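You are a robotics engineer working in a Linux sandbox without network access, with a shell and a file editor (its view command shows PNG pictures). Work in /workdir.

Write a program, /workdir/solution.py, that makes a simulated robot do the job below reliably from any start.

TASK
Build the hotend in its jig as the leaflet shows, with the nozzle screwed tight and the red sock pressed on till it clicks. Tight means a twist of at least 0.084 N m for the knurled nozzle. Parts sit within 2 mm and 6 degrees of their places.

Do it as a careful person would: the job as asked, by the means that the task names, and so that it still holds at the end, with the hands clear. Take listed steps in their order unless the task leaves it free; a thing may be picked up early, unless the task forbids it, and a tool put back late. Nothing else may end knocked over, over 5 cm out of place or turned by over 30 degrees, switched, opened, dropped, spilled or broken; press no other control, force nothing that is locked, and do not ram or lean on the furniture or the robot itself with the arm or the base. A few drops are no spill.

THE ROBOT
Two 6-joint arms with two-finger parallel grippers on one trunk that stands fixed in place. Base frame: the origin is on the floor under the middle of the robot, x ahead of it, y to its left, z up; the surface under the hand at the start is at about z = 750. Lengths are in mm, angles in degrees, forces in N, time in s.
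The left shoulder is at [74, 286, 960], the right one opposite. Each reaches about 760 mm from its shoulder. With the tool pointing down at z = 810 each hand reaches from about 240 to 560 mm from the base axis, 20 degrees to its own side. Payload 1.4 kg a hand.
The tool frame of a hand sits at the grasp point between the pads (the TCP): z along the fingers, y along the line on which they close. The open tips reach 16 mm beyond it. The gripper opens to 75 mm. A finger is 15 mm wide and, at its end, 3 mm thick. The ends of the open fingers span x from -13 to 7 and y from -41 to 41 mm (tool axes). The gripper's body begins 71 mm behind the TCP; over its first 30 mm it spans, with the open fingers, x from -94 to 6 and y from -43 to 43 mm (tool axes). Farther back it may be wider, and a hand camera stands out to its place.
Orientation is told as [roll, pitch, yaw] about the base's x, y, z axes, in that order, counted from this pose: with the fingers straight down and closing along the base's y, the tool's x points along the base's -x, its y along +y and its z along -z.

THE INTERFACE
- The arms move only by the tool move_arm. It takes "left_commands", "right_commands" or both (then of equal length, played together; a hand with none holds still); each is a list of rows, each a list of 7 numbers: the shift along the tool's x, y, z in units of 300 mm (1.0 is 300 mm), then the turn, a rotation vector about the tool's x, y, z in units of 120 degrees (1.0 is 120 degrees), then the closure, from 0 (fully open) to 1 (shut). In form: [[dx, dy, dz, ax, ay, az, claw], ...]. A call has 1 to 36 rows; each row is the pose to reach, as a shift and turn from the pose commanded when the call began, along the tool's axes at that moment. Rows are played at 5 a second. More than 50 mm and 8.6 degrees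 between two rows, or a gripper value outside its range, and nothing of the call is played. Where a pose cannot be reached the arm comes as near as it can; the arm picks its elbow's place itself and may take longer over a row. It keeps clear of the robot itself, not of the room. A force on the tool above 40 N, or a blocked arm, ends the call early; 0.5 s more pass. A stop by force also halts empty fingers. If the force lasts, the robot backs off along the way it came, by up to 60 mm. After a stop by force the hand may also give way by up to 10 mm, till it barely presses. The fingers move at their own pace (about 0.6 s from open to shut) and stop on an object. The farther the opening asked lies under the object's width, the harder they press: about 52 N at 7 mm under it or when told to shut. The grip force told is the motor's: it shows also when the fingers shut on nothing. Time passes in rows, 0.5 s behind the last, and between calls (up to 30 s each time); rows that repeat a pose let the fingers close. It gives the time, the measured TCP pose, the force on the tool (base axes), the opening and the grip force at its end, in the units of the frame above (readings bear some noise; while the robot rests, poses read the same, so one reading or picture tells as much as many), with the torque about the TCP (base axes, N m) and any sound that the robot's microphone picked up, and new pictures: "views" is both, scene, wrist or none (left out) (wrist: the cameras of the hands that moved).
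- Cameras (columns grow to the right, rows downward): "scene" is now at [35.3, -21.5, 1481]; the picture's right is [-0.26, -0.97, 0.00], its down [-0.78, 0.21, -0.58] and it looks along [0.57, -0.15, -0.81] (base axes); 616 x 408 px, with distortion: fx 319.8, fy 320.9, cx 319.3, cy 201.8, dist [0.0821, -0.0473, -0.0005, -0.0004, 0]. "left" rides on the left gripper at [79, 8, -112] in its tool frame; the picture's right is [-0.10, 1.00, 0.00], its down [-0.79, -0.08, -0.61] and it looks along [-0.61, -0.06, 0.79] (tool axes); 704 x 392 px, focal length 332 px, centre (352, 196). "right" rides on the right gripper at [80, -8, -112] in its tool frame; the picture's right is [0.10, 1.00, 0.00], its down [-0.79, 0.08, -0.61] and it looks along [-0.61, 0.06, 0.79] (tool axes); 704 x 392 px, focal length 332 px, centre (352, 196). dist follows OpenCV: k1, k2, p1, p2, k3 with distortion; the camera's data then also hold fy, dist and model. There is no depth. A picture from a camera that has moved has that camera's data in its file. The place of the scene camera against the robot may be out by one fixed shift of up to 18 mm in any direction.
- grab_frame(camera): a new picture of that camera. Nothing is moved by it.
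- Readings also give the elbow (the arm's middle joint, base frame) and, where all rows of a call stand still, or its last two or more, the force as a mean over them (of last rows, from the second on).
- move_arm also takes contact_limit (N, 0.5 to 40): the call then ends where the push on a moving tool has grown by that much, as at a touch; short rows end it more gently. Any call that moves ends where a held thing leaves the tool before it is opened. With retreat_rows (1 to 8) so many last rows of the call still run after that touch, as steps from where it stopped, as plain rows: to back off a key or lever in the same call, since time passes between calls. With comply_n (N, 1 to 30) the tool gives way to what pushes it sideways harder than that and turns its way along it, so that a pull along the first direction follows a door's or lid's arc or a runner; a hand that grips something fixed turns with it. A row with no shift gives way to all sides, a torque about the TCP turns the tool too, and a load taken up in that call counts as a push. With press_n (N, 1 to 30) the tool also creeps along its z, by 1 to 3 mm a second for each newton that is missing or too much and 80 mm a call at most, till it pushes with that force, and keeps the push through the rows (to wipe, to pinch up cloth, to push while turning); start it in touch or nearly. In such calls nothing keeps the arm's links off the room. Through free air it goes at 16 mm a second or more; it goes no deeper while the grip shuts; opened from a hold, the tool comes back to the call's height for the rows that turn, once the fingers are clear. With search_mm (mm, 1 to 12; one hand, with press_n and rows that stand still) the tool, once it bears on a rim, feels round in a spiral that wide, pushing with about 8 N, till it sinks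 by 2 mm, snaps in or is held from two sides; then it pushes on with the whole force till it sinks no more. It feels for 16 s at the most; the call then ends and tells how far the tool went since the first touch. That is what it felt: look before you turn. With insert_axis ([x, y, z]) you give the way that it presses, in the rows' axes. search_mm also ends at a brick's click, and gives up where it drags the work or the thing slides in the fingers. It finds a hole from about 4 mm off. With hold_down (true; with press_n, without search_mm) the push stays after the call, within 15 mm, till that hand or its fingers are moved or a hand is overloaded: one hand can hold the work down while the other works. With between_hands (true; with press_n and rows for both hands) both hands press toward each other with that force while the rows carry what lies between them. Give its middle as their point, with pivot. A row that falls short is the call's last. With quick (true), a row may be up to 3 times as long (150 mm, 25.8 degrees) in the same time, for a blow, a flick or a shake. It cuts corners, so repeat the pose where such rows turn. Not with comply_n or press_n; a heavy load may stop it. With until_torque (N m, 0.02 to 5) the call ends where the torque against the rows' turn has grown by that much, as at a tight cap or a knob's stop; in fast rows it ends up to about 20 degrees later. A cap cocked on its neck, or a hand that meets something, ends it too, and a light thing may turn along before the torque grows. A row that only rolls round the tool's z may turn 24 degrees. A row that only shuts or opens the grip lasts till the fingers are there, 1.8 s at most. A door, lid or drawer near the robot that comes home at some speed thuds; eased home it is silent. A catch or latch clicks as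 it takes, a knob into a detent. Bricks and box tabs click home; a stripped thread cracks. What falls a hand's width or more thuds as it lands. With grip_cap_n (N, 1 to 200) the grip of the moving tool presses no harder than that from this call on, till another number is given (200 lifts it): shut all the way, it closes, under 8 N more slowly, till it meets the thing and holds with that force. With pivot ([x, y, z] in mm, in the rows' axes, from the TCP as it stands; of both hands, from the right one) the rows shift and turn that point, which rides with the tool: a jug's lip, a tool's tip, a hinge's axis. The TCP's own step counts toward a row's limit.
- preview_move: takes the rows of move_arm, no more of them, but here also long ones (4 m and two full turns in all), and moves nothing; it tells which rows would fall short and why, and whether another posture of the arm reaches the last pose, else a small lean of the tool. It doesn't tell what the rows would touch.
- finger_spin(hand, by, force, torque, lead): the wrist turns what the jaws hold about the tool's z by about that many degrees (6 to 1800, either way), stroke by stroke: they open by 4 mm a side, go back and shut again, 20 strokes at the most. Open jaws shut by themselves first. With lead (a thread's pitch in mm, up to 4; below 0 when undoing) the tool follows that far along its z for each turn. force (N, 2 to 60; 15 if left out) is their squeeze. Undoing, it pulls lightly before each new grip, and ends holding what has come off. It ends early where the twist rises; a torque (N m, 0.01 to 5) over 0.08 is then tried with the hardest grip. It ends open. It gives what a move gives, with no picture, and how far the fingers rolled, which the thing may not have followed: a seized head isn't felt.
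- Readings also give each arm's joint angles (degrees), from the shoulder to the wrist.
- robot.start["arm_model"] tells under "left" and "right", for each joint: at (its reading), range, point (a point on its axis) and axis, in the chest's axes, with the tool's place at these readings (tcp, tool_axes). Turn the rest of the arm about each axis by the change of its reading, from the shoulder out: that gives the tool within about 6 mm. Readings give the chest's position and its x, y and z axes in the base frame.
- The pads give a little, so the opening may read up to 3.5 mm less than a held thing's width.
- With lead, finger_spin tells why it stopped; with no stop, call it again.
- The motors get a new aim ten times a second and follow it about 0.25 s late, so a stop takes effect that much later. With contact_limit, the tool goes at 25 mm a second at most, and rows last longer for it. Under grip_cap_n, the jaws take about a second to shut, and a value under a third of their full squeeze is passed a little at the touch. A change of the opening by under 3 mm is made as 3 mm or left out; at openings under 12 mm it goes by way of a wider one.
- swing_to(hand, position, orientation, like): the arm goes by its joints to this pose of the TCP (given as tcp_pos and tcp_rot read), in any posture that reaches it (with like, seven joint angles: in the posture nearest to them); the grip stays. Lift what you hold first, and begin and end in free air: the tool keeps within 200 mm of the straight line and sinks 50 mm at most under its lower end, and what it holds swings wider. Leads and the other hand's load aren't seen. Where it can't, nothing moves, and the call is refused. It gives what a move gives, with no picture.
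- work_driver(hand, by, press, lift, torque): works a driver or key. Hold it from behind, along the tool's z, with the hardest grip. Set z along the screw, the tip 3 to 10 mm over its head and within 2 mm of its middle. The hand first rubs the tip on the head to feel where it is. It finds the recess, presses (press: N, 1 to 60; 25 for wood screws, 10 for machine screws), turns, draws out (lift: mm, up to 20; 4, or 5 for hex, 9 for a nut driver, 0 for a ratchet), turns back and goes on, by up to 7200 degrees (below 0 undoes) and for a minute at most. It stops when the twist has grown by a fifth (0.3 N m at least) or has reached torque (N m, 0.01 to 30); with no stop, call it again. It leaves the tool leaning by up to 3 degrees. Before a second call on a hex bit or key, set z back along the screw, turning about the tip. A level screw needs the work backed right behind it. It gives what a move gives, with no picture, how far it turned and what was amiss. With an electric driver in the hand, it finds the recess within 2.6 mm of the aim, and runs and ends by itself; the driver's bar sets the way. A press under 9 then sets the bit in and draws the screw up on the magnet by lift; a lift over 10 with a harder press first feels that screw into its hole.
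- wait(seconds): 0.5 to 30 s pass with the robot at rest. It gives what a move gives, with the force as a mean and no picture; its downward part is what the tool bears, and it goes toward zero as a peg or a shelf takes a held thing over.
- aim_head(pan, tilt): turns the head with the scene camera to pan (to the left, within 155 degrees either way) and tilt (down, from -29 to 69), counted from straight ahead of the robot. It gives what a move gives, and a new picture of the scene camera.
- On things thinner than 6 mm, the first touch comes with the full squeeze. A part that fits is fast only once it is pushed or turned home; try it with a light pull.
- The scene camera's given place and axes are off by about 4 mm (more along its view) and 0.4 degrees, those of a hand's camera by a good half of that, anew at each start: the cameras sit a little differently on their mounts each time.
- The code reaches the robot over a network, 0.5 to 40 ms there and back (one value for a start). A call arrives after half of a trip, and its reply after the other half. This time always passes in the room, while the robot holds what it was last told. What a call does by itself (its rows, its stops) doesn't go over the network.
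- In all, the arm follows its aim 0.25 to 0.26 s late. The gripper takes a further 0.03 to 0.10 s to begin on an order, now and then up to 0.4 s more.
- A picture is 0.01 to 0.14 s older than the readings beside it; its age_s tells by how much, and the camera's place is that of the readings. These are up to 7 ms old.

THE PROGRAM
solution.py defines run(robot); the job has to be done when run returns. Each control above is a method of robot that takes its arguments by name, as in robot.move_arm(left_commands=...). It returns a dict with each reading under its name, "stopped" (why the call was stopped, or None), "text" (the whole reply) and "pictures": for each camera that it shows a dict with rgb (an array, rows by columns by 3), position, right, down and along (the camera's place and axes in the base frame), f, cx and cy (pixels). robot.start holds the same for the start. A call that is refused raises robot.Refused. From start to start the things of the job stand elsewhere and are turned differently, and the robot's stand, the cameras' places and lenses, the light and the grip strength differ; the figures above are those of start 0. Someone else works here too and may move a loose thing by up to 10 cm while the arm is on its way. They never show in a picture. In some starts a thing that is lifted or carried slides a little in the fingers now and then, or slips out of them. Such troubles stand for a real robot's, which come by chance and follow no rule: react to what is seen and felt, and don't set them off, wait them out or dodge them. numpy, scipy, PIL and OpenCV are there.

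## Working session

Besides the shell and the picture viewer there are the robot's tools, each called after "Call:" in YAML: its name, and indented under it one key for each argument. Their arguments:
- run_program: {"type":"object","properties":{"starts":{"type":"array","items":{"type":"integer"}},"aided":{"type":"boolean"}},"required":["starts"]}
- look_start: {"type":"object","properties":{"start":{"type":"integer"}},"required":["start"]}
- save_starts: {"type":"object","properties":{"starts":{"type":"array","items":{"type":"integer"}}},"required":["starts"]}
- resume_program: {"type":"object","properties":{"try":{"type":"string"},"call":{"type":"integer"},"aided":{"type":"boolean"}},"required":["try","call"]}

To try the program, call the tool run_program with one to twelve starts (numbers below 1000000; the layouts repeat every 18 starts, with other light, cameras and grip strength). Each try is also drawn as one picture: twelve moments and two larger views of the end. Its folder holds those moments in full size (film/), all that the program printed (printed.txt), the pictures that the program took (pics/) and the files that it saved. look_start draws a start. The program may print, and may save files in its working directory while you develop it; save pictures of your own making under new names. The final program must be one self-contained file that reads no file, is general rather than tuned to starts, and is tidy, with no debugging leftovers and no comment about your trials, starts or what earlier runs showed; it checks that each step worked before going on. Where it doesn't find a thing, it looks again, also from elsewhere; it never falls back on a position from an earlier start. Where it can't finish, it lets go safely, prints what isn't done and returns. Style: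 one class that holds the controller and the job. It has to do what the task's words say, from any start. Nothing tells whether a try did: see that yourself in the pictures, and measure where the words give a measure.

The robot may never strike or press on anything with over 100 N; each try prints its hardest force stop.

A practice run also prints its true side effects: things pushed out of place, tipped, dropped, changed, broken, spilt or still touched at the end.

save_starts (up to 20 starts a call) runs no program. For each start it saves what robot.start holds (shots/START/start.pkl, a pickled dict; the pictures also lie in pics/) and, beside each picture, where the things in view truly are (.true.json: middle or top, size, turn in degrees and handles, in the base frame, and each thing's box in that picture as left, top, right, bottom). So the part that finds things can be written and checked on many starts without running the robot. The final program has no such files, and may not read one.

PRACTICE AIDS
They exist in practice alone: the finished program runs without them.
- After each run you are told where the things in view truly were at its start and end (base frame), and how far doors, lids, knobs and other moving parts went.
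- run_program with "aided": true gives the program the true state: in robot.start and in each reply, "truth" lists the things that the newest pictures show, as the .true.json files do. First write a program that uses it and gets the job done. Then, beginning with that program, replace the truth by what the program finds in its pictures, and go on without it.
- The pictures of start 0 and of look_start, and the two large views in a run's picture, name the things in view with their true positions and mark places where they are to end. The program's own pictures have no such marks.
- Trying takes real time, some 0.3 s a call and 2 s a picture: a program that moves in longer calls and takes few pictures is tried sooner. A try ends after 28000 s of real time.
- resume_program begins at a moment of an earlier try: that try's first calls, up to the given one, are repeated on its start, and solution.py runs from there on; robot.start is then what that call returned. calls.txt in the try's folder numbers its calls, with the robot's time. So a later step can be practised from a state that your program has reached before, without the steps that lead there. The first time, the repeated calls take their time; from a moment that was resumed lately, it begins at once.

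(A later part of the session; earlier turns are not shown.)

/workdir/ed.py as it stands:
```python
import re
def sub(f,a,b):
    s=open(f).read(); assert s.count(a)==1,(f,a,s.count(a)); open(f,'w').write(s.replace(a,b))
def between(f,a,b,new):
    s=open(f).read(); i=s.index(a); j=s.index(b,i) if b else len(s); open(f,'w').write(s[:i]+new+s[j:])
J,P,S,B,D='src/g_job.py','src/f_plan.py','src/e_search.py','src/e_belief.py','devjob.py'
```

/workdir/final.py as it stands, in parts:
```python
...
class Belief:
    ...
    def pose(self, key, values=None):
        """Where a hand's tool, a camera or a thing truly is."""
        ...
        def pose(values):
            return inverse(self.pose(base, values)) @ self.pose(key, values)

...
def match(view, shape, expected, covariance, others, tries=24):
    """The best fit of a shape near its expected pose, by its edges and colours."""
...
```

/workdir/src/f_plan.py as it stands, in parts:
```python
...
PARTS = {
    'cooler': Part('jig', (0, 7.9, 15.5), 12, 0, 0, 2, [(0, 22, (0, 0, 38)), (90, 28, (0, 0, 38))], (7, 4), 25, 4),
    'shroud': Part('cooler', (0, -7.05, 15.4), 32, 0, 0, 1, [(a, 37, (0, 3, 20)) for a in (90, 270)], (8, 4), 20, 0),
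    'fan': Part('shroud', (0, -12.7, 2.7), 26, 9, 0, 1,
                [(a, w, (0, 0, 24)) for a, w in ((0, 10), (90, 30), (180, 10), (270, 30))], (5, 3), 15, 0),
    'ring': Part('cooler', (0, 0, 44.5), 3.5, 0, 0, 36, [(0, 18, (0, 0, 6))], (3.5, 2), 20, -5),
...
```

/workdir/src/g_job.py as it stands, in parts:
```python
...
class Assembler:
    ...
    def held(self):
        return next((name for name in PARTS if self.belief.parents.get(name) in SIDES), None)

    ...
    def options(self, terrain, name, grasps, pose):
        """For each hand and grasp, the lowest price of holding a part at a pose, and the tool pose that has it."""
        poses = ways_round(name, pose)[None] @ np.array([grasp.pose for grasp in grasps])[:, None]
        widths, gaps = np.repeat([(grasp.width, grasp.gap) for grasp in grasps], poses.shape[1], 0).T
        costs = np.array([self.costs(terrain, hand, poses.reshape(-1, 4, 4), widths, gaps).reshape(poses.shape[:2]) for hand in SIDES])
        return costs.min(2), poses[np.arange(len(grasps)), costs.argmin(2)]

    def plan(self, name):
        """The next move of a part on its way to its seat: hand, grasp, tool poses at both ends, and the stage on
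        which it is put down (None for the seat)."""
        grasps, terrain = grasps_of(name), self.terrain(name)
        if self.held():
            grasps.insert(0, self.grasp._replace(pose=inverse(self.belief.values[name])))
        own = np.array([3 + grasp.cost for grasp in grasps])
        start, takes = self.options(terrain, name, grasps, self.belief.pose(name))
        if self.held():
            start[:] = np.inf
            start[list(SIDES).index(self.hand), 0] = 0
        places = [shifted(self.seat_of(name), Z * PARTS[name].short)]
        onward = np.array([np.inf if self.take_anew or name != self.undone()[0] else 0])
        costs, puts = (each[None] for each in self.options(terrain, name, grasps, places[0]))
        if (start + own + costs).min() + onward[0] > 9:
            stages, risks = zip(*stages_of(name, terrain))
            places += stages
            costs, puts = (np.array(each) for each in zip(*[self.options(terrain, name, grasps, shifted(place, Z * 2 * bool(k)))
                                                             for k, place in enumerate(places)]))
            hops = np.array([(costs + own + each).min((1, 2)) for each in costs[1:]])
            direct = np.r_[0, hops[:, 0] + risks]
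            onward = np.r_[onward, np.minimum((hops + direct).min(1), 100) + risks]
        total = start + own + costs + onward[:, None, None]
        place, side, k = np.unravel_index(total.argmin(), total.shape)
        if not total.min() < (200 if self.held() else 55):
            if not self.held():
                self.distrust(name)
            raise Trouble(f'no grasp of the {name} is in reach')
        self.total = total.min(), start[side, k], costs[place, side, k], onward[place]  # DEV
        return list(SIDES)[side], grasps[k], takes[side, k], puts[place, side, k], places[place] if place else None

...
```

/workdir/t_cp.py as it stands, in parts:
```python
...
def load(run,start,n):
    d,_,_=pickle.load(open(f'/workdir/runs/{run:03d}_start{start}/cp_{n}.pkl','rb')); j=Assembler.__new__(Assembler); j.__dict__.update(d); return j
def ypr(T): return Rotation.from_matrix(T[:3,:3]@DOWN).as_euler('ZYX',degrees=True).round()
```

```bash
cd /workdir; cat devjob.py; cat build.py; cat solution.py; cat mock.py; cat t_cp.py; cat t_ul2.py; cat lg.py
```

```text
"dev subclass: logging, truth"
import sys; sys.path.insert(0,'/workdir/src')
from g_job import *
import g_job,pickle,copy,time,traceback
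np.set_printoptions(precision=1,suppress=True,linewidth=200)
NAMES={'hotend jig':'jig','hotend tray':'tray','finned cooler':'cooler','fan shroud':'shroud','small fan':'fan','insulator ring':'ring','heater core':'core','knurled nozzle':'nozzle','silicone sock':'sock'}
def d6(v): return np.r_[v[:3],np.degrees(v[3:])]
def slim(b):
    b=copy.deepcopy(b); b.covariance=b.covariance.astype(np.float32); return b
class Spy:
    def __init__(s,robot,job):
        s.r,s.job,s.n=robot,job,0; s.start=robot.start; s.Refused=robot.Refused
    def __getattr__(s,name):
        def call(**kw):
            s.n+=1; r=getattr(s.r,name)(**kw); s.job.called(name,kw,r); return r
        return call
class Stop(BaseException): pass
class Dev(Assembler):
    until=None
    def __init__(s,robot):
        s.out=open('log.txt','w'); s.looks_log=[]; s.truth={}; s.t0=time.time(); s.pending=None; s.setbacks=0
        s.take(robot.start); Assembler.__init__(s,Spy(robot,s)); g_job.print=s.printed
    def printed(s,text): s.say('PRINT',text)
    def say(s,*a): print(*a,file=s.out,flush=True)
    def take(s,r):
        for t in r.get('truth',[]):
            if t['name'] in NAMES: s.truth[NAMES[t['name']]]=t
    def called(s,name,kw,r):
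        s.take(r); s.lastr=r
        if r.get('time',0)>s.max_time: raise Stop
        hand=kw.get('hand') or ('left' if 'left_commands' in kw else 'right' if 'right_commands' in kw else None)
        if hand and 'time' in r: s.pending=(name,hand,{k:v for k,v in kw.items() if k not in('hand','views','position','orientation','like') and 'commands' not in k})
    def note(s,r):
        Assembler.note(s,r)
        if s.pending:
            name,h,kw=s.pending; s.pending=None; T=s.belief.pose(h)
            extra=[l for l in r['text'].split('\n') if l.strip() and not l.startswith(('time','left_','right_','chest','head pan')) and 'joints allow' not in l and 'stop' not in l]
            s.say(f"#{s.robot.n} t={r['time']:.0f} {name[:5]} {h[0]} {T[:3,3]} ypr={Rotation.from_matrix(T[:3,:3]@DOWN).as_euler('ZYX',degrees=True).round()} F={np.round(r.get(h+'_mean force',r[h+'_force'])).astype(int)} tz={r[h+'_torque'][2]} w={r[h+'_width']} g={r[h+'_finger_force']:.0f}",kw or '',r['stopped'] or '',*extra)
    def look(s):
        v=Assembler.look(s); hand=s.hand; v.n=s.robot.n; p={k:x for k,x in s.lastr['pictures'][hand].items() if k!='rgb'}
        s.looks_log.append(dict(n=v.n,hand=hand,pic=p,white=s.white[hand],width=s.width(hand),belief=slim(s.belief),trust=dict(s.trust),truth=dict(s.truth),seen=[NAMES.get(t['name']) for t in s.lastr.get('truth',[])],fits=[]))
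        return v
    def vs(s,name):
        t=s.truth.get(name); T=s.belief.pose(name)
        if not t: return f'at {s.centre(name)}'
        c=apply(T,Z*SHAPES[name].corners[:,2].max()/2)
        return f"vs truth {c-t['centre']} yaw {np.degrees(np.arctan2(T[1,0],T[0,0])):.0f}/{t['yaw']:.0f} tilt {np.degrees(np.arccos(min(1,T[2,2]))):.0f}/{t['tilt']}"
    def track(s,view,name,*a):
        before=s.belief.pose(name); sc=Assembler.track(s,view,name,*a); T=s.belief.pose(name)
        if sc is not None:
            s.looks_log[-1]['fits'].append((name,sc,s.belief.relative(name,view.camera)[0]))
            s.say(f'   #{view.n} {name} {sc:.2f} moved {d6(offset(T,before))}',s.vs(name))
        return sc
    def seek(s,view,name,places=None):
        t=time.process_time(); was=s.trust[name]; r=Assembler.seek(s,view,name,places)
        if r: s.say(f'   #{view.n} SEEK {name} {s.trust[name]:.2f} beat {was:.2f} {time.process_time()-t:.0f}s',s.vs(name)); s.looks_log[-1]['fits'].append((name,s.trust[name],s.belief.relative(name,view.camera)[0]))
        else: s.say(f'   #{view.n} noseek {name} {time.process_time()-t:.0f}s')
        return r
    def plan(s,name):
        t=time.process_time(); r=Assembler.plan(s,name); e=lambda T:Rotation.from_matrix(T[:3,:3]@DOWN).as_euler('ZYX',degrees=True).round()
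        s.say('PLAN',name,r[0],np.array(s.total),f'w{r[1].width}+{r[1].gap}',e(r[2]),e(r[3]),'' if r[4] is None else f'STAGE {r[4][:3,3]}',f'{time.process_time()-t:.0f}s'); return r
    def stroke(s):
        r=Assembler.stroke(s); s.say('STROKE',r[0],r[1],r[2][0],r[2][-1]); return r
    def follow(s,hand,poses,*a,**k):
        Assembler.follow(s,hand,poses,*a,**k); n=s.held()
        if n and sys._getframe(1).f_code.co_name=='insert': s.err(n)
    def confirm(s,name):
        try: Assembler.confirm(s,name)
        finally:
            t,j=s.truth.get(name),s.truth.get('jig')
            if t and j: s.say('SEATED',name,s.belief.parents[name],'est',(inverse(s.seat_of(name))@s.belief.pose(name))[:3,3],'true',turn(Z,-j['yaw'])@(np.array(t['centre'])-[*j['centre'][:2],0]),t['foot_top_z'][0],'tilt',t['tilt'],'yaw',(t['yaw']-j['yaw']+180)%360-180)
    def advance(s):
        step=s.held() or s.undone()[0]; s.checkpoint(str(s.robot.n)); s.say('STEP',step,'held' if s.held() else '',s.unchecked and 'check '+s.unchecked or '',f'#{s.robot.n}')
        if s.until and s.until(s): raise Stop
        Assembler.advance(s)
    def attempt(s,*a):
        ok=Assembler.attempt(s,*a); s.setbacks+=not ok
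        if s.setbacks>s.max_setbacks: raise Stop
        return ok
    max_setbacks=10; max_time=2100
    def save(s):
        pickle.dump(s.looks_log,open('looks.pkl','wb')); print('calls',s.robot.n,'real %.0f cpu %.0f'%(time.time()-s.t0,time.process_time()),'setbacks',s.setbacks,'left',s.undone())
    def guard(s,f):
        try: f()
        except Stop: pass
        except Exception: s.say(traceback.format_exc()); print(traceback.format_exc()[-400:])
        s.save()
    def err(s,name):
        seat=s.seat_of(name); T=inverse(seat)@s.belief.pose(name); R=seat[:3,:3]; st=360/PARTS[name].ways; e=np.r_[R@T[:3,3],np.degrees(R@T[:3,2])[:2],(np.degrees(np.arctan2(T[1,0],T[0,0]))+st/2)%st-st/2]; s.say('      ERR',name,e); return e
    def checkpoint(s,tag,**kw):
        pickle.dump(({k:v for k,v in s.__dict__.items() if k not in('robot','out','looks_log','lastr','until')},s.robot.n,kw),open(f'cp_{tag}.pkl','wb'))
    @classmethod
    def restore(c,robot,path):
        s=c.__new__(c); d,n,s.kw=pickle.load(open(path,'rb')); s.letdowns=[]; s.__dict__.update(d); s.robot=Spy(robot,s); s.robot.n=n; s.out=open('log.txt','w'); s.looks_log=[]; s.t0=time.time(); s.take(robot.start); s.setbacks=0; g_job.print=s.printed; return s
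    def carry_on(s): s.build()
"concatenate src into one file: python3 build.py [out]"
import re,sys,glob
HEAD='''"""Builds the hotend in its jig: cooler, shroud, fan, ring, core, nozzle (screwed tight) and sock (pressed on).

The hand cameras match models of the parts to the edges and colours in their pictures. A Kalman filter joins these
fits with the arms' readings, so that each move is aimed by where the fingers truly are against the part or its seat.
Lengths are in mm; poses are 4 x 4 matrices in the base frame unless told otherwise.
"""
from collections import namedtuple

import cv2
import numpy as np
from numpy.lib.stride_tricks import sliding_window_view
from scipy.linalg import block_diag
from scipy.spatial.transform import Rotation
'''
TITLES={'a_geo':'Geometry','b_shapes':'The shapes of the things','c_arm':'The arms','d_sight':'Pictures','e_belief':'Estimating poses','e_search':'Finding things','f_plan':'Grasps and clearance','g_job':'The controller and the job'}
out=HEAD
for f,title in TITLES.items():
    lines=[l for l in open(f'/workdir/src/{f}.py').read().split('\n') if not re.match(r'(from \S+ )?import ',l) and not l.endswith('# DEV')]
    out+=('\n' if f=='a_geo' else '\n\n')+f'# ======== {title} ========\n\n'+'\n'.join(lines).strip('\n')+'\n'
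open(sys.argv[1] if len(sys.argv)>1 else '/workdir/final.py','w').write(out)
import sys; sys.path.insert(0,'/workdir')
from devjob import *
def run(robot):
    j=Dev(robot)
    def main():
        j.carry_on()
    j.guard(main)
"kinematic smoke test of all code paths (no vision, random outcomes)"
from dv import *
import devjob,g_job,pickle,os,random
from devjob import Dev,Stop
os.makedirs('/tmp/mock',exist_ok=True); os.chdir('/tmp/mock')
class Refused(Exception): pass
class Fake:
    Refused=Refused
    def __init__(s,j): s.j=j; s.r=dict(j.reply); s.r['stopped']=None; s.start=s.r; s.pose={h:j.reading(h) for h in SIDES}; s.cmd={h:j.stands[h]@links(h,j.aim[h])[0] for h in SIDES}; s.t=0
    def reply(s,h,w=None,stopped=None,heard=None):
        r=dict(s.r); T=s.pose[h]; r[h+'_tcp_pos']=T[:3,3].tolist(); r[h+'_tcp_rot']=Rotation.from_matrix(T[:3,:3]@DOWN).as_euler('xyz',degrees=True).tolist()
        if w is not None: r[h+'_width']=w
        s.t+=1; r.update(stopped=stopped,heard=heard,time=s.t,text=''); s.r=r; return r
    def move_arm(s,left_commands=None,right_commands=None,**k):
        h='left' if left_commands else 'right'; rows=np.array(left_commands or right_commands); assert 1<=len(rows)<=36 and np.isfinite(rows).all()
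        d=np.diff(np.r_[[np.zeros(7)],rows],axis=0); assert np.linalg.norm(d[:,:3],axis=1).max()*300<50
        c0=s.cmd[h]; S=s.j.stands[h]; q=solve(h,inverse(S)@s.pose[h])
        for row in rows:
            s.cmd[h]=c0@frame(row[:3]*300,Rotation.from_rotvec(row[3:6]*120,degrees=True).as_matrix()); a=solve(h,inverse(S)@s.cmd[h]); q=np.clip(q,a-lag(a,True),a+lag(a,False))
        s.pose[h]=S@links(h,q)[0]
        f=sys._getframe(); names=[]
        while f: names.append(f.f_code.co_name); f=f.f_back
        w=75*(1-row[6]); j=s.j; stopped=heard=None
        if 'insert' in names and 'follow' in names and 'line' not in names and random.random()<.6: s.pose[h]=shifted(s.pose[h],Z*6)
        if w<1 and (j.held() or 'pick' in names and 'grip_cap_n' in k): w=j.grasp.width-.5
        if w<1 and 'screw' in names: w=12
        if 'until_torque' in k and j.turned>2100 and k['until_torque']<.2: stopped='torque'; s.cmd[h]=s.pose[h]
        if 'press' in names and 'line' not in names and random.random()<.3: heard='snap'
        if j.held() and random.random()<SLIP: w=0
        return s.reply(h,w,stopped,heard)
    def swing_to(s,hand,position,orientation,like):
        s.cmd[hand]=s.pose[hand]=frame(position,Rotation.from_euler('xyz',orientation,degrees=True).as_matrix()@DOWN); return s.reply(hand)
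class M(Dev):
    max_time=1e9; max_setbacks=100
    def look(s): return type('V',(),dict(n=s.robot.n,camera=(s.hand,'camera')))()
    def track(s,v,n,*a): return 1.1
    def seek(s,v,n,p=None):
        if s.trust[n]<SURE:
            if s.belief.pose(n)[2,3]<751 and n in PARTS: s.belief.put(n,shifted(random.choice(resting(n,random.choice(LOOKS[n].rests),30)),[380,-20,750]),spread(*[1]*6))
            s.trust[n]=.3; return True
        return False
    def face_label(s,v): return True
    def survey(s): pass
SLIP=float(sys.argv[2]) if len(sys.argv)>2 else 0
j=M.__new__(M); d,n,_=pickle.load(open(sys.argv[1],'rb')); j.__dict__.update(d); j.__dict__.update(dict(turned=0,fumbles=[],unchecked=None,surveyed=True,station=j.centre('tray'))); j.robot=devjob.Spy(Fake(j),j); j.out=open('log.txt','w'); j.looks_log=[]; j.t0=time.time(); g_job.print=j.printed
j.build(); print(j.robot.n,j.setbacks,j.undone())
from dv import *
import devjob
def load(run,start,n):
    d,_,_=pickle.load(open(f'/workdir/runs/{run:03d}_start{start}/cp_{n}.pkl','rb')); j=Assembler.__new__(Assembler); j.__dict__.update(d); return j
def ypr(T): return Rotation.from_matrix(T[:3,:3]@DOWN).as_euler('ZYX',degrees=True).round()
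exec(open('t_ul.py').read().split("c,g,p,j=")[0])
def parts(pose):
    c,g,P,j=trial(pose); T=j.terrain('cooler'); hand='left'; q=j.belief.joints_for(hand,P)
    sw=apply(P,SWEEP+np.outer((g.width+g.gap*SWEEP_OPEN)*np.sign(SWEEP[:,1])/2,Y)); b=hull(hand,P[None],q[None])[0]
    pts=np.r_[sw,b]; gap=np.maximum(before_leaflet(j.station,pts),BENCH+75-pts[:,2])
    cl=T.clearance(b[:,None])
    print('%.0f'%c,g.width,ypr(P),(P[:3,3]-j.station).round(),'tips',T.clearance(sw[None])[0].round(1),'body',cl.min(0).round(),(b[cl[:,3].argmin()]-j.station).round(),'gap %.1f'%gap.min(),(pts[gap.argmin()]-j.station).round(),'over',overreach(j.station,b).round())
parts(l['belief'].values['cooler'])
j=job(l)
for pose in resting('cooler',(97.5,0),20)[:4]+resting('cooler',(97.5,0),20)[10:14]: parts(shifted(pose,[j.station[0]+83,j.station[1]-130,BENCH]))
"brief log: python lg.py run start [from to]"
import sys,re
f=f'/workdir/runs/{int(sys.argv[1]):03d}_start{sys.argv[2]}/log.txt'; L=open(f).read().split('\n')
if len(sys.argv)>3:
    a,b=int(sys.argv[3]),int(sys.argv[4]); n=0
    for l in L:
        m=re.match(r'\s*#(\d+)',l); n=int(m.group(1)) if m else n
        if a<=n<=b: print(re.sub(r' +',' ',l).replace('[ ','[')[:200])
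else:
    out=''; n=0
    for l in L:
        m=re.match(r'\s*#(\d+)',l); n=int(m.group(1)) if m else n
        if 'ERR' in l: out+=' %d:'%n+','.join(l.split('[')[1].strip(' ]').split()[:3])
        elif not m and l.strip() and 'CHECKP' not in l: out+='\n#%d '%n+re.sub(r' +',' ',l)[:200]
        elif m and l.startswith('#') and re.search(r'g=\d+\s+(\{.*?\})?\s*[a-zA-Z]',l): out+='\n'+l.split()[0]+' '+re.sub(r'.*g=\d+\s+(\{.*?\})?\s*','',l)[:150]+'\n'
    print(out)
```

```bash
cd /workdir; export OPENBLAS_NUM_THREADS=1; python3 - <<'E'
from ed import *
sub(J,"""        start, takes = self.options(terrain, name, grasps, self.belief.pose(name))
        if self.held():""","""        start, takes = self.options(terrain, name, grasps, self.belief.pose(name))
        start[start > 55] = np.inf
        if self.held():""")
sub(J,"if not total.min() < (200 if self.held() else 55):","if not total.min() < 200:")
E
cat > t_nom.py <<'E'
"compare plans at logged checkpoints with those logged"
from t_cp import *
import re,glob
for run,start in [(34,72),(34,73),(34,75),(34,76),(34,82),(34,71)]:
    L=open(f'runs/{run:03d}_start{start}/log.txt').read().split('\n'); n=None
    for i,l in enumerate(L):
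        m=re.match(r'STEP (\w+) held .*#(\d+)',l) or re.match(r'STEP (\w+) +#(\d+)',l)
        if m and m.group(1) in PARTS and m.group(2)!='0':
            old=next((x for x in L[i+1:] if x.startswith(('PLAN','STEP'))),'')
            if not old.startswith('PLAN') or 'held' not in l: continue
            j=load(run,start,int(m.group(2))); j.letdowns=[]
            r=j.plan(m.group(1)); print(start,m.group(1),r[0],np.round(j.total,1),ypr(r[3]),'| old',re.sub(' +',' ',old[5:90]))
E
timeout 550 python3 t_nom.py
```

```text
72 cooler right [3.4 0.  0.4 0. ] [  8. -20.   0.] | old cooler right [3.4 0. 0.4 0. ] w28+12 [ 16. -20. -0.] [ 8. -20. 0.] 0s
72 shroud right [5.2 0.  1.7 0. ] [  8. -25.   0.] | old shroud right [5.2 0. 1.7 0. ] w37+12 [ 4. -26. 0.] [ 8. -25. 0.] 0s
72 fan right [3.4 0.  0.4 0. ] [  9. -26.  -0.] | old fan right [3.4 0. 0.4 0. ] w30+12 [ 4. -27. 0.] [ 9. -26. -0.] 0s
72 ring right [4.2 0.  0.7 0. ] [ -2. -19.   0.] | old ring right [4.2 0. 0.7 0. ] w18+12 [ 33. -22. -1.] [ -2. -19. 0.] 0s
72 core right [4.9 0.  1.4 0. ] [ -1. -31.  -0.] | old core right [4.9 0. 1.4 0. ] w20+12 [ 35. -35. -3.] [ -1. -31. -0.] 0s
72 nozzle right [3.6 0.  0.6 0. ] [ -0. -32.  -2.] | old nozzle right [3.6 0. 0.6 0. ] w12.6+12 [ 39. -34. -0.] [ -0. -32. -2.] 1s
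72 sock right [3.7 0.  0.7 0. ] [-33. -37.   1.] | old sock right [3.7 0. 0.7 0. ] w26+12 [ 43. -36. -1.] [-33. -37. 1.] 1s
73 cooler right [3.5 0.  0.5 0. ] [ 68. -16.   0.] | old cooler right [3.5 0. 0.5 0. ] w28+12 [ 71. -16. -1.] [ 68. -16. 0.] 0s
73 shroud right [4.5 0.  1.  0. ] [ 68. -15.  -0.] | old shroud right [4.5 0. 1. 0. ] w37+12 [ 15. -15. 0.] [ 68. -15. -0.] 0s
73 fan right [3.6 0.  0.6 0. ] [ 68. -26.  -0.] | old fan right [3.6 0. 0.6 0. ] w30+12 [ -3. -26. 1.] [ 68. -26. -0.] 0s
73 ring right [4.3 0.  0.8 0. ] [ 58. -20.   1.] | old ring right [4.3 0. 0.8 0. ] w18+12 [ 31. -22. -0.] [ 58. -20. 1.] 0s
73 core right [5.1 0.  1.6 0. ] [  8. -30.  -1.] | old core right [5.1 0. 1.6 0. ] w20+12 [ 37. -31. -1.] [ 8. -30. -1.] 0s
73 nozzle left [9.3 0.  0.5 5.7] [-61.   6.   0.] | old nozzle left [9.3 0. 0.5 5.7] w12.6+12 [54. 6. -7.] [-61. 6. 0.] STAGE [302.6 7
73 nozzle right [4.2 0.  1.2 0. ] [-33. -50.   0.] | old nozzle right [4.2 0. 1.2 0. ] w12.6+12 [-55. 32. 3.] [-33. -50. 0.] 0s
73 sock right [4.5 0.  1.5 0. ] [-33. -45.   0.] | old sock right [4.5 0. 1.5 0. ] w26+12 [ 36. -45. 1.] [-33. -45. 0.] 0s
75 cooler right [3.7 0.  0.7 0. ] [-62. -25.  -0.] | old cooler right [3.7 0. 0.7 0. ] w28+12 [ 2. -25. -0.] [-62. -25. -0.] 0s
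75 shroud right [8.4 0.  0.3 5.1] [ 90. -20.   0.] | old shroud right [8.4 0. 0.3 5.1] w37+12 [ 1. -20. 0.] [ 90. -20. 0.] STAGE [320. -
75 shroud right [4.9 0.  1.4 0. ] [118.   0.  -0.] | old shroud right [4.9 0. 1.4 0. ] w37+12 [90. -0. -0.] [118. 0. -0.] 0s
75 fan left [7.8 0.  0.5 4.2] [-101.  -31.    0.] | old fan left [7.8 0. 0.5 4.2] w10+12 [-89. -29. 0.] [-101. -31. 0.] STAGE [320. -4
75 fan right [3.8 0.  0.8 0. ] [118.   5.   0.] | old fan right [3.8 0. 0.8 0. ] w30+12 [-10. 4. 1.] [118. 5. 0.] 0s
75 ring right [4.  0.  0.5 0. ] [-52. -24.  -0.] | old ring right [4. 0. 0.5 0. ] w18+12 [ 39. -24. 0.] [-52. -24. -0.] 0s
75 core right [4.3 0.  0.8 0. ] [  8. -29.   1.] | old core right [4.3 0. 0.8 0. ] w20+12 [ 37. -30. 3.] [ 8. -29. 1.] 1s
75 nozzle left [9.5 0.  0.3 5.6] [-60. -10.  -0.] | old nozzle left [9.5 0. 0.3 5.6] w12.6+12 [-69. 2. -3.] [-60. -10. -0.] STAGE [302.6
75 nozzle right [4.7 0.  1.7 0. ] [-24. -58.   3.] | old nozzle right [4.7 0. 1.7 0. ] w12.6+12 [-59. 24. 1.] [-24. -58. 3.] 1s
75 sock right [4.3 0.  0.8 0. ] [ 38. -40.  -1.] | old sock right [4.3 0. 0.8 0. ] w26+12 [ 49. -41. 0.] [ 38. -40. -1.] 1s
76 cooler right [3.5 0.  0.5 0. ] [-12. -30.  -0.] | old cooler right [3.5 0. 0.5 0. ] w28+12 [ 19. -30. -1.] [-12. -30. -0.] 0s
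76 shroud right [5.4 0.  1.9 0. ] [-12. -10.  -0.] | old shroud right [5.4 0. 1.9 0. ] w37+12 [-89. -10. 0.] [-12. -10. -0.] 0s
76 shroud right [9.  0.  0.2 5.2] [ 90. -10.  -0.] | old shroud right [9. 0. 0.2 5.2] w37+12 [-30. -30. -0.] [ 90. -10. -0.] STAGE [320. -
76 cooler right [3.4 0.  0.4 0. ] [-12. -20.   0.] | old cooler right [3.4 0. 0.4 0. ] w28+12 [-12. -21. 0.] [-12. -20. 0.] 0s
76 shroud right [4.2 0.  0.7 0. ] [-11. -20.  -0.] | old shroud right [4.2 0. 0.7 0. ] w37+12 [ 91. -21. -2.] [-11. -20. -0.] 0s
76 fan right [3.4 0.  0.4 0. ] [-12. -26.   1.] | old fan right [3.4 0. 0.4 0. ] w30+12 [ -1. -27. 1.] [-12. -26. 1.] 0s
76 ring right [3.9 0.  0.4 0. ] [-22. -20.   0.] | old ring right [3.9 0. 0.4 0. ] w18+12 [ 31. -21. -0.] [-22. -20. 0.] 0s
76 core right [4.  0.  0.5 0. ] [ -2. -22.   1.] | old core right [4. 0. 0.5 0. ] w20+12 [ 41. -24. -0.] [ -2. -22. 1.] 0s
76 core right [7.9 0.  0.3 4.1] [ 59. -22.   1.] | old core right [7.9 0. 0.3 4.1] w20+12 [ -2. -21. 0.] [ 59. -22. 1.] STAGE [320. -40
76 core right [4.5 0.  1.5 0. ] [-92.  -5.   1.] | old core right [4.5 0. 1.5 0. ] w20+12 [-40. -7. 0.] [-92. -5. 1.] 1s
76 core right [3.7 0.  0.7 0. ] [108.   1.  -2.] | old core right [3.7 0. 0.7 0. ] w20+12 [109. -0. 1.] [108. 1. -2.] 1s
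76 nozzle left [14.6  0.   0.4  7.7] [-60.  -1.   0.] | old nozzle left [14.6 0. 0.4 7.7] w5.2+12 [-94. -7. 4.] [-60. -1. 0.] STAGE [30
76 nozzle right [4.8 0.  1.8 0. ] [-33. -60.   2.] | old nozzle right [4.8 0. 1.8 0. ] w12.6+12 [-57. 23. 1.] [-33. -60. 2.] 1s
76 sock right [5.5 0.  2.5 0. ] [-41. -41.  -0.] | old sock right [5.5 0. 2.5 0. ] w26+12 [ 39. -41. -0.] [-41. -41. -0.] 1s
82 cooler right [3.5 0.  0.5 0. ] [-37. -25.   1.] | old cooler right [3.5 0. 0.5 0. ] w28+12 [ 5. -25. 1.] [-37. -25. 1.] 0s
82 shroud right [4.8 0.  1.3 0. ] [-36. -30.   0.] | old shroud right [4.8 0. 1.3 0. ] w37+12 [ 1. -30. 0.] [-36. -30. 0.] 0s
82 fan right [3.9 0.  0.9 0. ] [-36. -41.  -0.] | old fan right [3.9 0. 0.9 0. ] w30+12 [ 1. -41. 1.] [-36. -41. -0.] 0s
82 ring left [7.6 0.  0.3 4.3] [-120.   -1.    1.] | old ring left [7.6 0. 0.3 4.3] w18+12 [-115. -5. 1.] [-120. -1. 1.] STAGE [320
82 ring right [4.1 0.  0.6 0. ] [-26. -20.  -1.] | old ring right [4.1 0. 0.6 0. ] w18+12 [ 51. -21. 1.] [-26. -20. -1.] 0s
82 core left [7.6 0.  0.4 4.2] [-130.   -2.    0.] | old core left [7.6 0. 0.4 4.2] w20+12 [-121. -4. 1.] [-130. -2. 0.] STAGE [320
82 core right [5.7 0.  2.7 0. ] [114.  -0.  -1.] | old core right [5.7 0. 2.7 0. ] w20+12 [-30. -1. 1.] [114. -0. -1.] 1s
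82 nozzle left [12.8  0.   0.4  5.9] [-40.  -2.   0.] | old nozzle left [12.8 0. 0.4 5.9] w5.2+12 [-96. -1. 4.] [-40. -2. 0.] STAGE [34
82 nozzle right [4.4 0.  1.4 0. ] [ -7. -53.   1.] | old nozzle right [4.4 0. 1.4 0. ] w12.6+12 [142. 26. 1.] [ -7. -53. 1.] 1s
82 sock right [4.8 0.  1.3 0. ] [ 24. -51.  -0.] | old sock right [4.8 0. 1.3 0. ] w26+12 [ 48. -51. -0.] [ 24. -51. -0.] 1s
71 cooler right [20.1  0.   2.2 10.7] [-35.  37.  10.] | old cooler right [20.1 0. 2.2 10.7] w47.6+6 [-27. -49. 11.] [-35. 37. 10.] STAGE [3
71 cooler left [4.9 0.  1.9 0. ] [-86. -59.  -0.] | old cooler left [4.9 0. 1.9 0. ] w28+12 [-131. 37. -1.] [-86. -59. -0.] 0s
71 shroud left [6.2 0.  3.2 0. ] [-86. -44.  -0.] | old shroud left [6.2 0. 3.2 0. ] w37+12 [ 0. -45. 0.] [-86. -44. -0.] 0s
71 fan left [4.6 0.  1.6 0. ] [-87. -45.  -0.] | old fan left [4.6 0. 1.6 0. ] w30+12 [ -0. -47. 0.] [-87. -45. -0.] 0s
71 ring left [7.7 0.  0.3 4.4] [-120.   -1.    1.] | old ring left [7.7 0. 0.3 4.4] w18+12 [-101. -6. 2.] [-120. -1. 1.] STAGE [320
71 ring right [4.1 0.  0.6 0. ] [ 54. -21.   0.] | old ring right [4.1 0. 0.6 0. ] w18+12 [ 51. -22. -0.] [ 54. -21. 0.] 1s
71 core left [5.3 0.  1.8 0. ] [-46. -36.   0.] | old core left [5.3 0. 1.8 0. ] w20+12 [-22. -34. 2.] [-46. -36. 0.] 0s
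71 nozzle left [4.2 0.  1.2 0. ] [-35. -43.  -2.] | old nozzle left [4.2 0. 1.2 0. ] w12.6+12 [-41. -42. 1.] [-35. -43. -2.] 0s
71 sock left [4.7 0.  1.2 0. ] [-48. -40.   1.] | old sock left [4.7 0. 1.2 0. ] w26+12 [ 11. -41. -0.] [-48. -40. 1.] 1s
```

```bash
cd /workdir; export OPENBLAS_NUM_THREADS=1; ls runs/034_start72/cp_* | head -3; sed -i "s/j.__dict__.update(dict(turned=0,/j.__dict__.update(dict(letdowns=[],turned=0,/" mock.py; for i in 1 2; do timeout 250 python3 mock.py /workdir/runs/031_start44/cp_30.pkl 0.006; done; grep -c . /tmp/mock/log.txt; grep PRINT /tmp/mock/log.txt
```

```text
runs/034_start72/cp_0.pkl
runs/034_start72/cp_102.pkl
runs/034_start72/cp_124.pkl
459 0 []
525 2 []
666
PRINT Setback: the shroud slipped out of the fingers
PRINT Setback: the core slipped out of the fingers
PRINT The hotend is built.
```

```bash
cd /workdir; cp -r src src_old7; cat solution.py
```

```text
import sys; sys.path.insert(0,'/workdir')
from devjob import *
def run(robot):
    j=Dev(robot)
    def main():
        j.carry_on()
    j.guard(main)
```

Call:
run_program:
  starts: [84,85,53,81,38,100,101,103,104,105,106,107]
  aided: true

```text
start 84: the program ran to its end; ended at 1359 s after 614 calls; force stops 0; side effects: none; picture: runs/035_start84/film.png
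truly, at the start (base frame, mm): hotend jig middle [481.0, -137.0, 772.0], turned 17.0 degrees; finned cooler middle [423.0, 8.0, 774.0], turned -159.0 degrees; fan shroud middle [497.0, 96.0, 767.0], turned -180.0 degrees; small fan middle [479.0, 150.0, 769.0], turned -90.0 degrees; insulator ring middle [463.0, 200.0, 759.0], turned -90.0 degrees; heater core middle [517.0, 203.0, 762.0], turned 28.0 degrees; knurled nozzle middle [445.0, 278.0, 760.0], turned 15.0 degrees; silicone sock middle [495.0, 291.0, 765.0], turned -90.0 degrees; hotend tray middle [479.0, 155.0, 763.0], turned -90.0 degrees; battery cell middle [460.0, 390.0, 759.0], turned 0.0 degrees; test fan middle [569.0, 340.0, 792.0], turned to 0.0 degrees (shut 0.0, open 360.0); battery cell middle [470.0, 425.0, 759.0], turned 0.0 degrees; insert press knob middle [666.0, 130.0, 980.0], slid to -0.0 (shut 0.0, open 75.0); bench power supply output button middle [655.0, 298.0, 835.0], slid to -0.0 (shut 0.0, open 3.0); leaflet middle [626.0, -115.0, 919.0], turned -90.0 degrees; bench power supply volts dial middle [649.0, 372.0, 825.0], turned to 0.0 degrees (shut 0.0, open 180.0)
truly, at the end (base frame, mm): hotend jig middle [481.0, -137.0, 772.0], turned 17.0 degrees; finned cooler middle [478.0, -130.0, 790.0], turned -162.0 degrees; fan shroud middle [481.0, -136.0, 795.0], turned 18.0 degrees; small fan middle [485.0, -148.0, 799.0], turned 18.0 degrees; insulator ring middle [478.0, -129.0, 815.0], turned -71.0 degrees; heater core middle [478.0, -129.0, 824.0], turned -35.0 degrees; knurled nozzle middle [478.0, -130.0, 824.0], turned 100.0 degrees; silicone sock middle [478.0, -129.0, 833.0], turned -95.0 degrees; red lead middle [333.0, -620.0, 752.0]; battery cell middle [460.0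, 390.0, 759.0], turned 0.0 degrees; battery cell middle [470.0, 425.0, 759.0], turned 0.0 degrees; red plug middle [424.0, -603.0, 755.0], turned 1.0 degrees; pasted board middle [475.0, 500.0, 756.0], turned -86.0 degrees; soldering iron middle [575.0, -340.0, 789.0], turned -90.0 degrees; red plug middle [424.0, -637.0, 755.0], turned 15.0 degrees; iron rest middle [550.0, -340.0, 774.0], turned -90.0 degrees
truly, parts that move: test fan turns from 0 (shut) to 360 (open) degrees: 0 at the start, 0 to 0 on the way, 0 at the end; insert press knob slides from 0 (shut) to 75 (open) mm: -0 at the start, -0 to -0 on the way, -0 at the end; bench power supply output button slides from 0 (shut) to 3 (open) mm: -0 at the start, -0 to -0 on the way, -0 at the end; bench power supply volts dial turns from 0 (shut) to 180 (open) degrees: 0 at the start, 0 to 0 on the way, 0 at the end; cell charger test button slides from 0 (shut) to 3 (open) mm: -0 at the start, -0 to -0 on the way, -0 at the end; bench power supply power switch turns from -7 (shut) to 7 (open) degrees: -7 at the start, -7 to -7 on the way, -7 at the end; fume extractor power switch turns from -7 (shut) to 7 (open) degrees: -7 at the start, -7 to -7 on the way, -7 at the end; heat insert press power switch turns from -7 (shut) to 7 (open) degrees: -7 at the start, -7 to -7 on the way, -7 at the end
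calls 614 real 4772 cpu 596 setbacks 1 left []

start 85: the program ran to its end; ended at 1300 s after 592 calls; force stops 0; side effects: none; picture: runs/035_start85/film.png
truly, at the start (base frame, mm): hotend jig middle [482.0, -217.0, 772.0], turned 166.0 degrees; finned cooler middle [518.0, -71.0, 779.0], turned -91.0 degrees; fan shroud middle [519.0, -8.0, 767.0], turned -91.0 degrees; small fan middle [520.0, 49.0, 769.0], turned -91.0 degrees; insulator ring middle [504.0, 100.0, 759.0], turned -91.0 degrees; heater core middle [505.0, 139.0, 762.0], turned -164.0 degrees; knurled nozzle middle [416.0, 179.0, 756.0], turned -10.0 degrees; silicone sock middle [542.0, 229.0, 761.0], turned -15.0 degrees; rough bracket middle [520.0, 520.0, 771.0], turned -90.0 degrees; pasted board middle [525.0, 400.0, 756.0], turned -86.0 degrees; battery cell middle [520.0, 325.0, 759.0], turned 0.0 degrees; battery cell middle [510.0, 290.0, 759.0], turned 0.0 degrees; hotend tray middle [520.0, 54.0, 763.0], turned -91.0 degrees; leaflet middle [676.0, -215.0, 919.0], turned -90.0 degrees; soldering iron cord middle [606.0, -378.0, 756.0]; test fan middle [619.0, 240.0, 792.0], turned to 0.0 degrees (shut 0.0, open 360.0)
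truly, at the end (base frame, mm): hotend jig middle [482.0, -217.0, 772.0], turned 166.0 degrees; finned cooler middle [480.0, -225.0, 790.0], turned -14.0 degrees; fan shroud middle [481.0, -218.0, 795.0], turned 166.0 degrees; small fan middle [485.0, -206.0, 799.0], turned 166.0 degrees; insulator ring middle [480.0, -225.0, 815.0], turned 159.0 degrees; heater core middle [480.0, -225.0, 824.0], turned 99.0 degrees; knurled nozzle middle [480.0, -225.0, 824.0], turned -152.0 degrees; silicone sock middle [480.0, -225.0, 833.0], turned -29.0 degrees; pasted board middle [525.0, 400.0, 756.0], turned -86.0 degrees; battery cell middle [520.0, 325.0, 759.0], turned 0.0 degrees; rough bracket middle [520.0, 520.0, 771.0], turned -90.0 degrees; battery cell middle [510.0, 290.0, 759.0], turned 0.0 degrees; red lead middle [383.0, -720.0, 752.0]; soldering iron middle [625.0, -440.0, 789.0], turned -90.0 degrees; iron rest middle [600.0, -440.0, 774.0], turned -90.0 degrees; red plug middle [474.0, -703.0, 755.0], turned 1.0 degrees
truly, parts that move: test fan turns from 0 (shut) to 360 (open) degrees: 0 at the start, 0 to 0 on the way, 0 at the end; reflow hot plate start button slides from 0 (shut) to 3 (open) mm: -0 at the start, -0 to -0 on the way, -0 at the end; insert press knob slides from 0 (shut) to 75 (open) mm: -0 at the start, -0 to -0 on the way, -0 at the end; bench power supply output button slides from 0 (shut) to 3 (open) mm: -0 at the start, -0 to -0 on the way, -0 at the end; cell charger test button slides from 0 (shut) to 3 (open) mm: -0 at the start, -0 to -0 on the way, -0 at the end; bench power supply volts dial turns from 0 (shut) to 180 (open) degrees: 0 at the start, 0 to 0 on the way, 0 at the end; bench power supply power switch turns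 from -7 (shut) to 7 (open) degrees: -7 at the start, -7 to -7 on the way, -7 at the end; fume extractor power switch turns from -7 (shut) to 7 (open) degrees: -7 at the start, -7 to -7 on the way, -7 at the end
calls 592 real 4614 cpu 521 setbacks 0 left []

start 53: the program ran to its end; ended at 1367 s after 637 calls; force stops 0; side effects: none; picture: runs/035_start53/film.png
truly, at the start (base frame, mm): hotend jig middle [501.0, -92.0, 772.0], turned -177.0 degrees; finned cooler middle [579.0, -53.0, 767.0], turned 71.0 degrees; fan shroud middle [529.0, 93.0, 767.0], turned -90.0 degrees; small fan middle [529.0, 150.0, 769.0], turned -90.0 degrees; insulator ring middle [513.0, 200.0, 759.0], turned -90.0 degrees; heater core middle [561.0, 224.0, 762.0], turned 176.0 degrees; knurled nozzle middle [511.0, 263.0, 776.0], turned -90.0 degrees; silicone sock middle [545.0, 291.0, 765.0], turned -90.0 degrees; battery cell middle [520.0, 425.0, 759.0], turned 0.0 degrees; battery cell middle [510.0, 390.0, 759.0], turned 0.0 degrees; pasted board middle [525.0, 500.0, 756.0], turned -86.0 degrees; hotend tray middle [529.0, 155.0, 763.0], turned -90.0 degrees; rough bracket middle [520.0, 620.0, 771.0], turned -90.0 degrees; leaflet middle [676.0, -115.0, 919.0], turned -90.0 degrees; reflow hot plate start button middle [552.0, 675.0, 778.0], slid to -0.0 (shut 0.0, open 3.0)
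truly, at the end (base frame, mm): hotend jig middle [501.0, -92.0, 772.0], turned -177.0 degrees; finned cooler middle [501.0, -100.0, 790.0], turned -177.0 degrees; fan shroud middle [501.0, -93.0, 795.0], turned -176.0 degrees; small fan middle [500.0, -80.0, 799.0], turned -176.0 degrees; insulator ring middle [501.0, -100.0, 815.0], turned 3.0 degrees; heater core middle [501.0, -100.0, 824.0], turned 127.0 degrees; knurled nozzle middle [501.0, -100.0, 824.0], turned 139.0 degrees; silicone sock middle [501.0, -100.0, 833.0], turned -173.0 degrees; red lead middle [383.0, -620.0, 752.0]; battery cell middle [510.0, 390.0, 759.0], turned 0.0 degrees; battery cell middle [520.0, 425.0, 759.0], turned 0.0 degrees; red plug middle [474.0, -603.0, 755.0], turned 1.0 degrees; pasted board middle [525.0, 500.0, 756.0], turned -86.0 degrees; red plug middle [475.0, -637.0, 755.0], turned 15.0 degrees; green plug middle [475.0, -671.0, 755.0], turned -180.0 degrees; rough bracket middle [520.0, 620.0, 771.0], turned -90.0 degrees
truly, parts that move: reflow hot plate start button slides from 0 (shut) to 3 (open) mm: -0 at the start, -0 to -0 on the way, -0 at the end; test fan turns from 0 (shut) to 360 (open) degrees: 0 at the start, 0 to 0 on the way, 0 at the end; insert press knob slides from 0 (shut) to 75 (open) mm: -0 at the start, -0 to -0 on the way, -0 at the end; bench power supply output button slides from 0 (shut) to 3 (open) mm: -0 at the start, -0 to -0 on the way, -0 at the end; bench power supply volts dial turns from 0 (shut) to 180 (open) degrees: 0 at the start, 0 to 0 on the way, 0 at the end; bench power supply power switch turns from -7 (shut) to 7 (open) degrees: -7 at the start, -7 to -7 on the way, -7 at the end; fume extractor power switch turns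 from -7 (shut) to 7 (open) degrees: -7 at the start, -7 to -7 on the way, -7 at the end; soldering station power switch turns from -7 (shut) to 7 (open) degrees: -7 at the start, -7 to -7 on the way, -7 at the end
calls 637 real 5111 cpu 575 setbacks 0 left []

start 81: the program ran to its end; ended at 1328 s after 625 calls; force stops 0; side effects: none; picture: runs/035_start81/film.png
truly, at the start (base frame, mm): hotend jig middle [493.0, -93.0, 772.0], turned 180.0 degrees; finned cooler middle [514.0, 40.0, 778.0], turned 161.0 degrees; fan shroud middle [479.0, 93.0, 767.0], turned -90.0 degrees; small fan middle [479.0, 150.0, 769.0], turned -90.0 degrees; insulator ring middle [463.0, 200.0, 759.0], turned -90.0 degrees; heater core middle [422.0, 314.0, 760.0], turned -151.0 degrees; knurled nozzle middle [421.0, 207.0, 756.0], turned -98.0 degrees; silicone sock middle [496.0, 269.0, 765.0], turned -124.0 degrees; battery cell middle [470.0, 425.0, 759.0], turned 0.0 degrees; battery cell middle [460.0, 390.0, 759.0], turned 0.0 degrees; leaflet middle [626.0, -115.0, 919.0], turned -90.0 degrees; pasted board middle [475.0, 500.0, 756.0], turned -86.0 degrees; rough bracket middle [470.0, 620.0, 771.0], turned -90.0 degrees; soldering iron cord middle [556.0, -278.0, 756.0]; soldering iron middle [575.0, -340.0, 789.0], turned -90.0 degrees; hotend tray middle [479.0, 155.0, 763.0], turned -90.0 degrees
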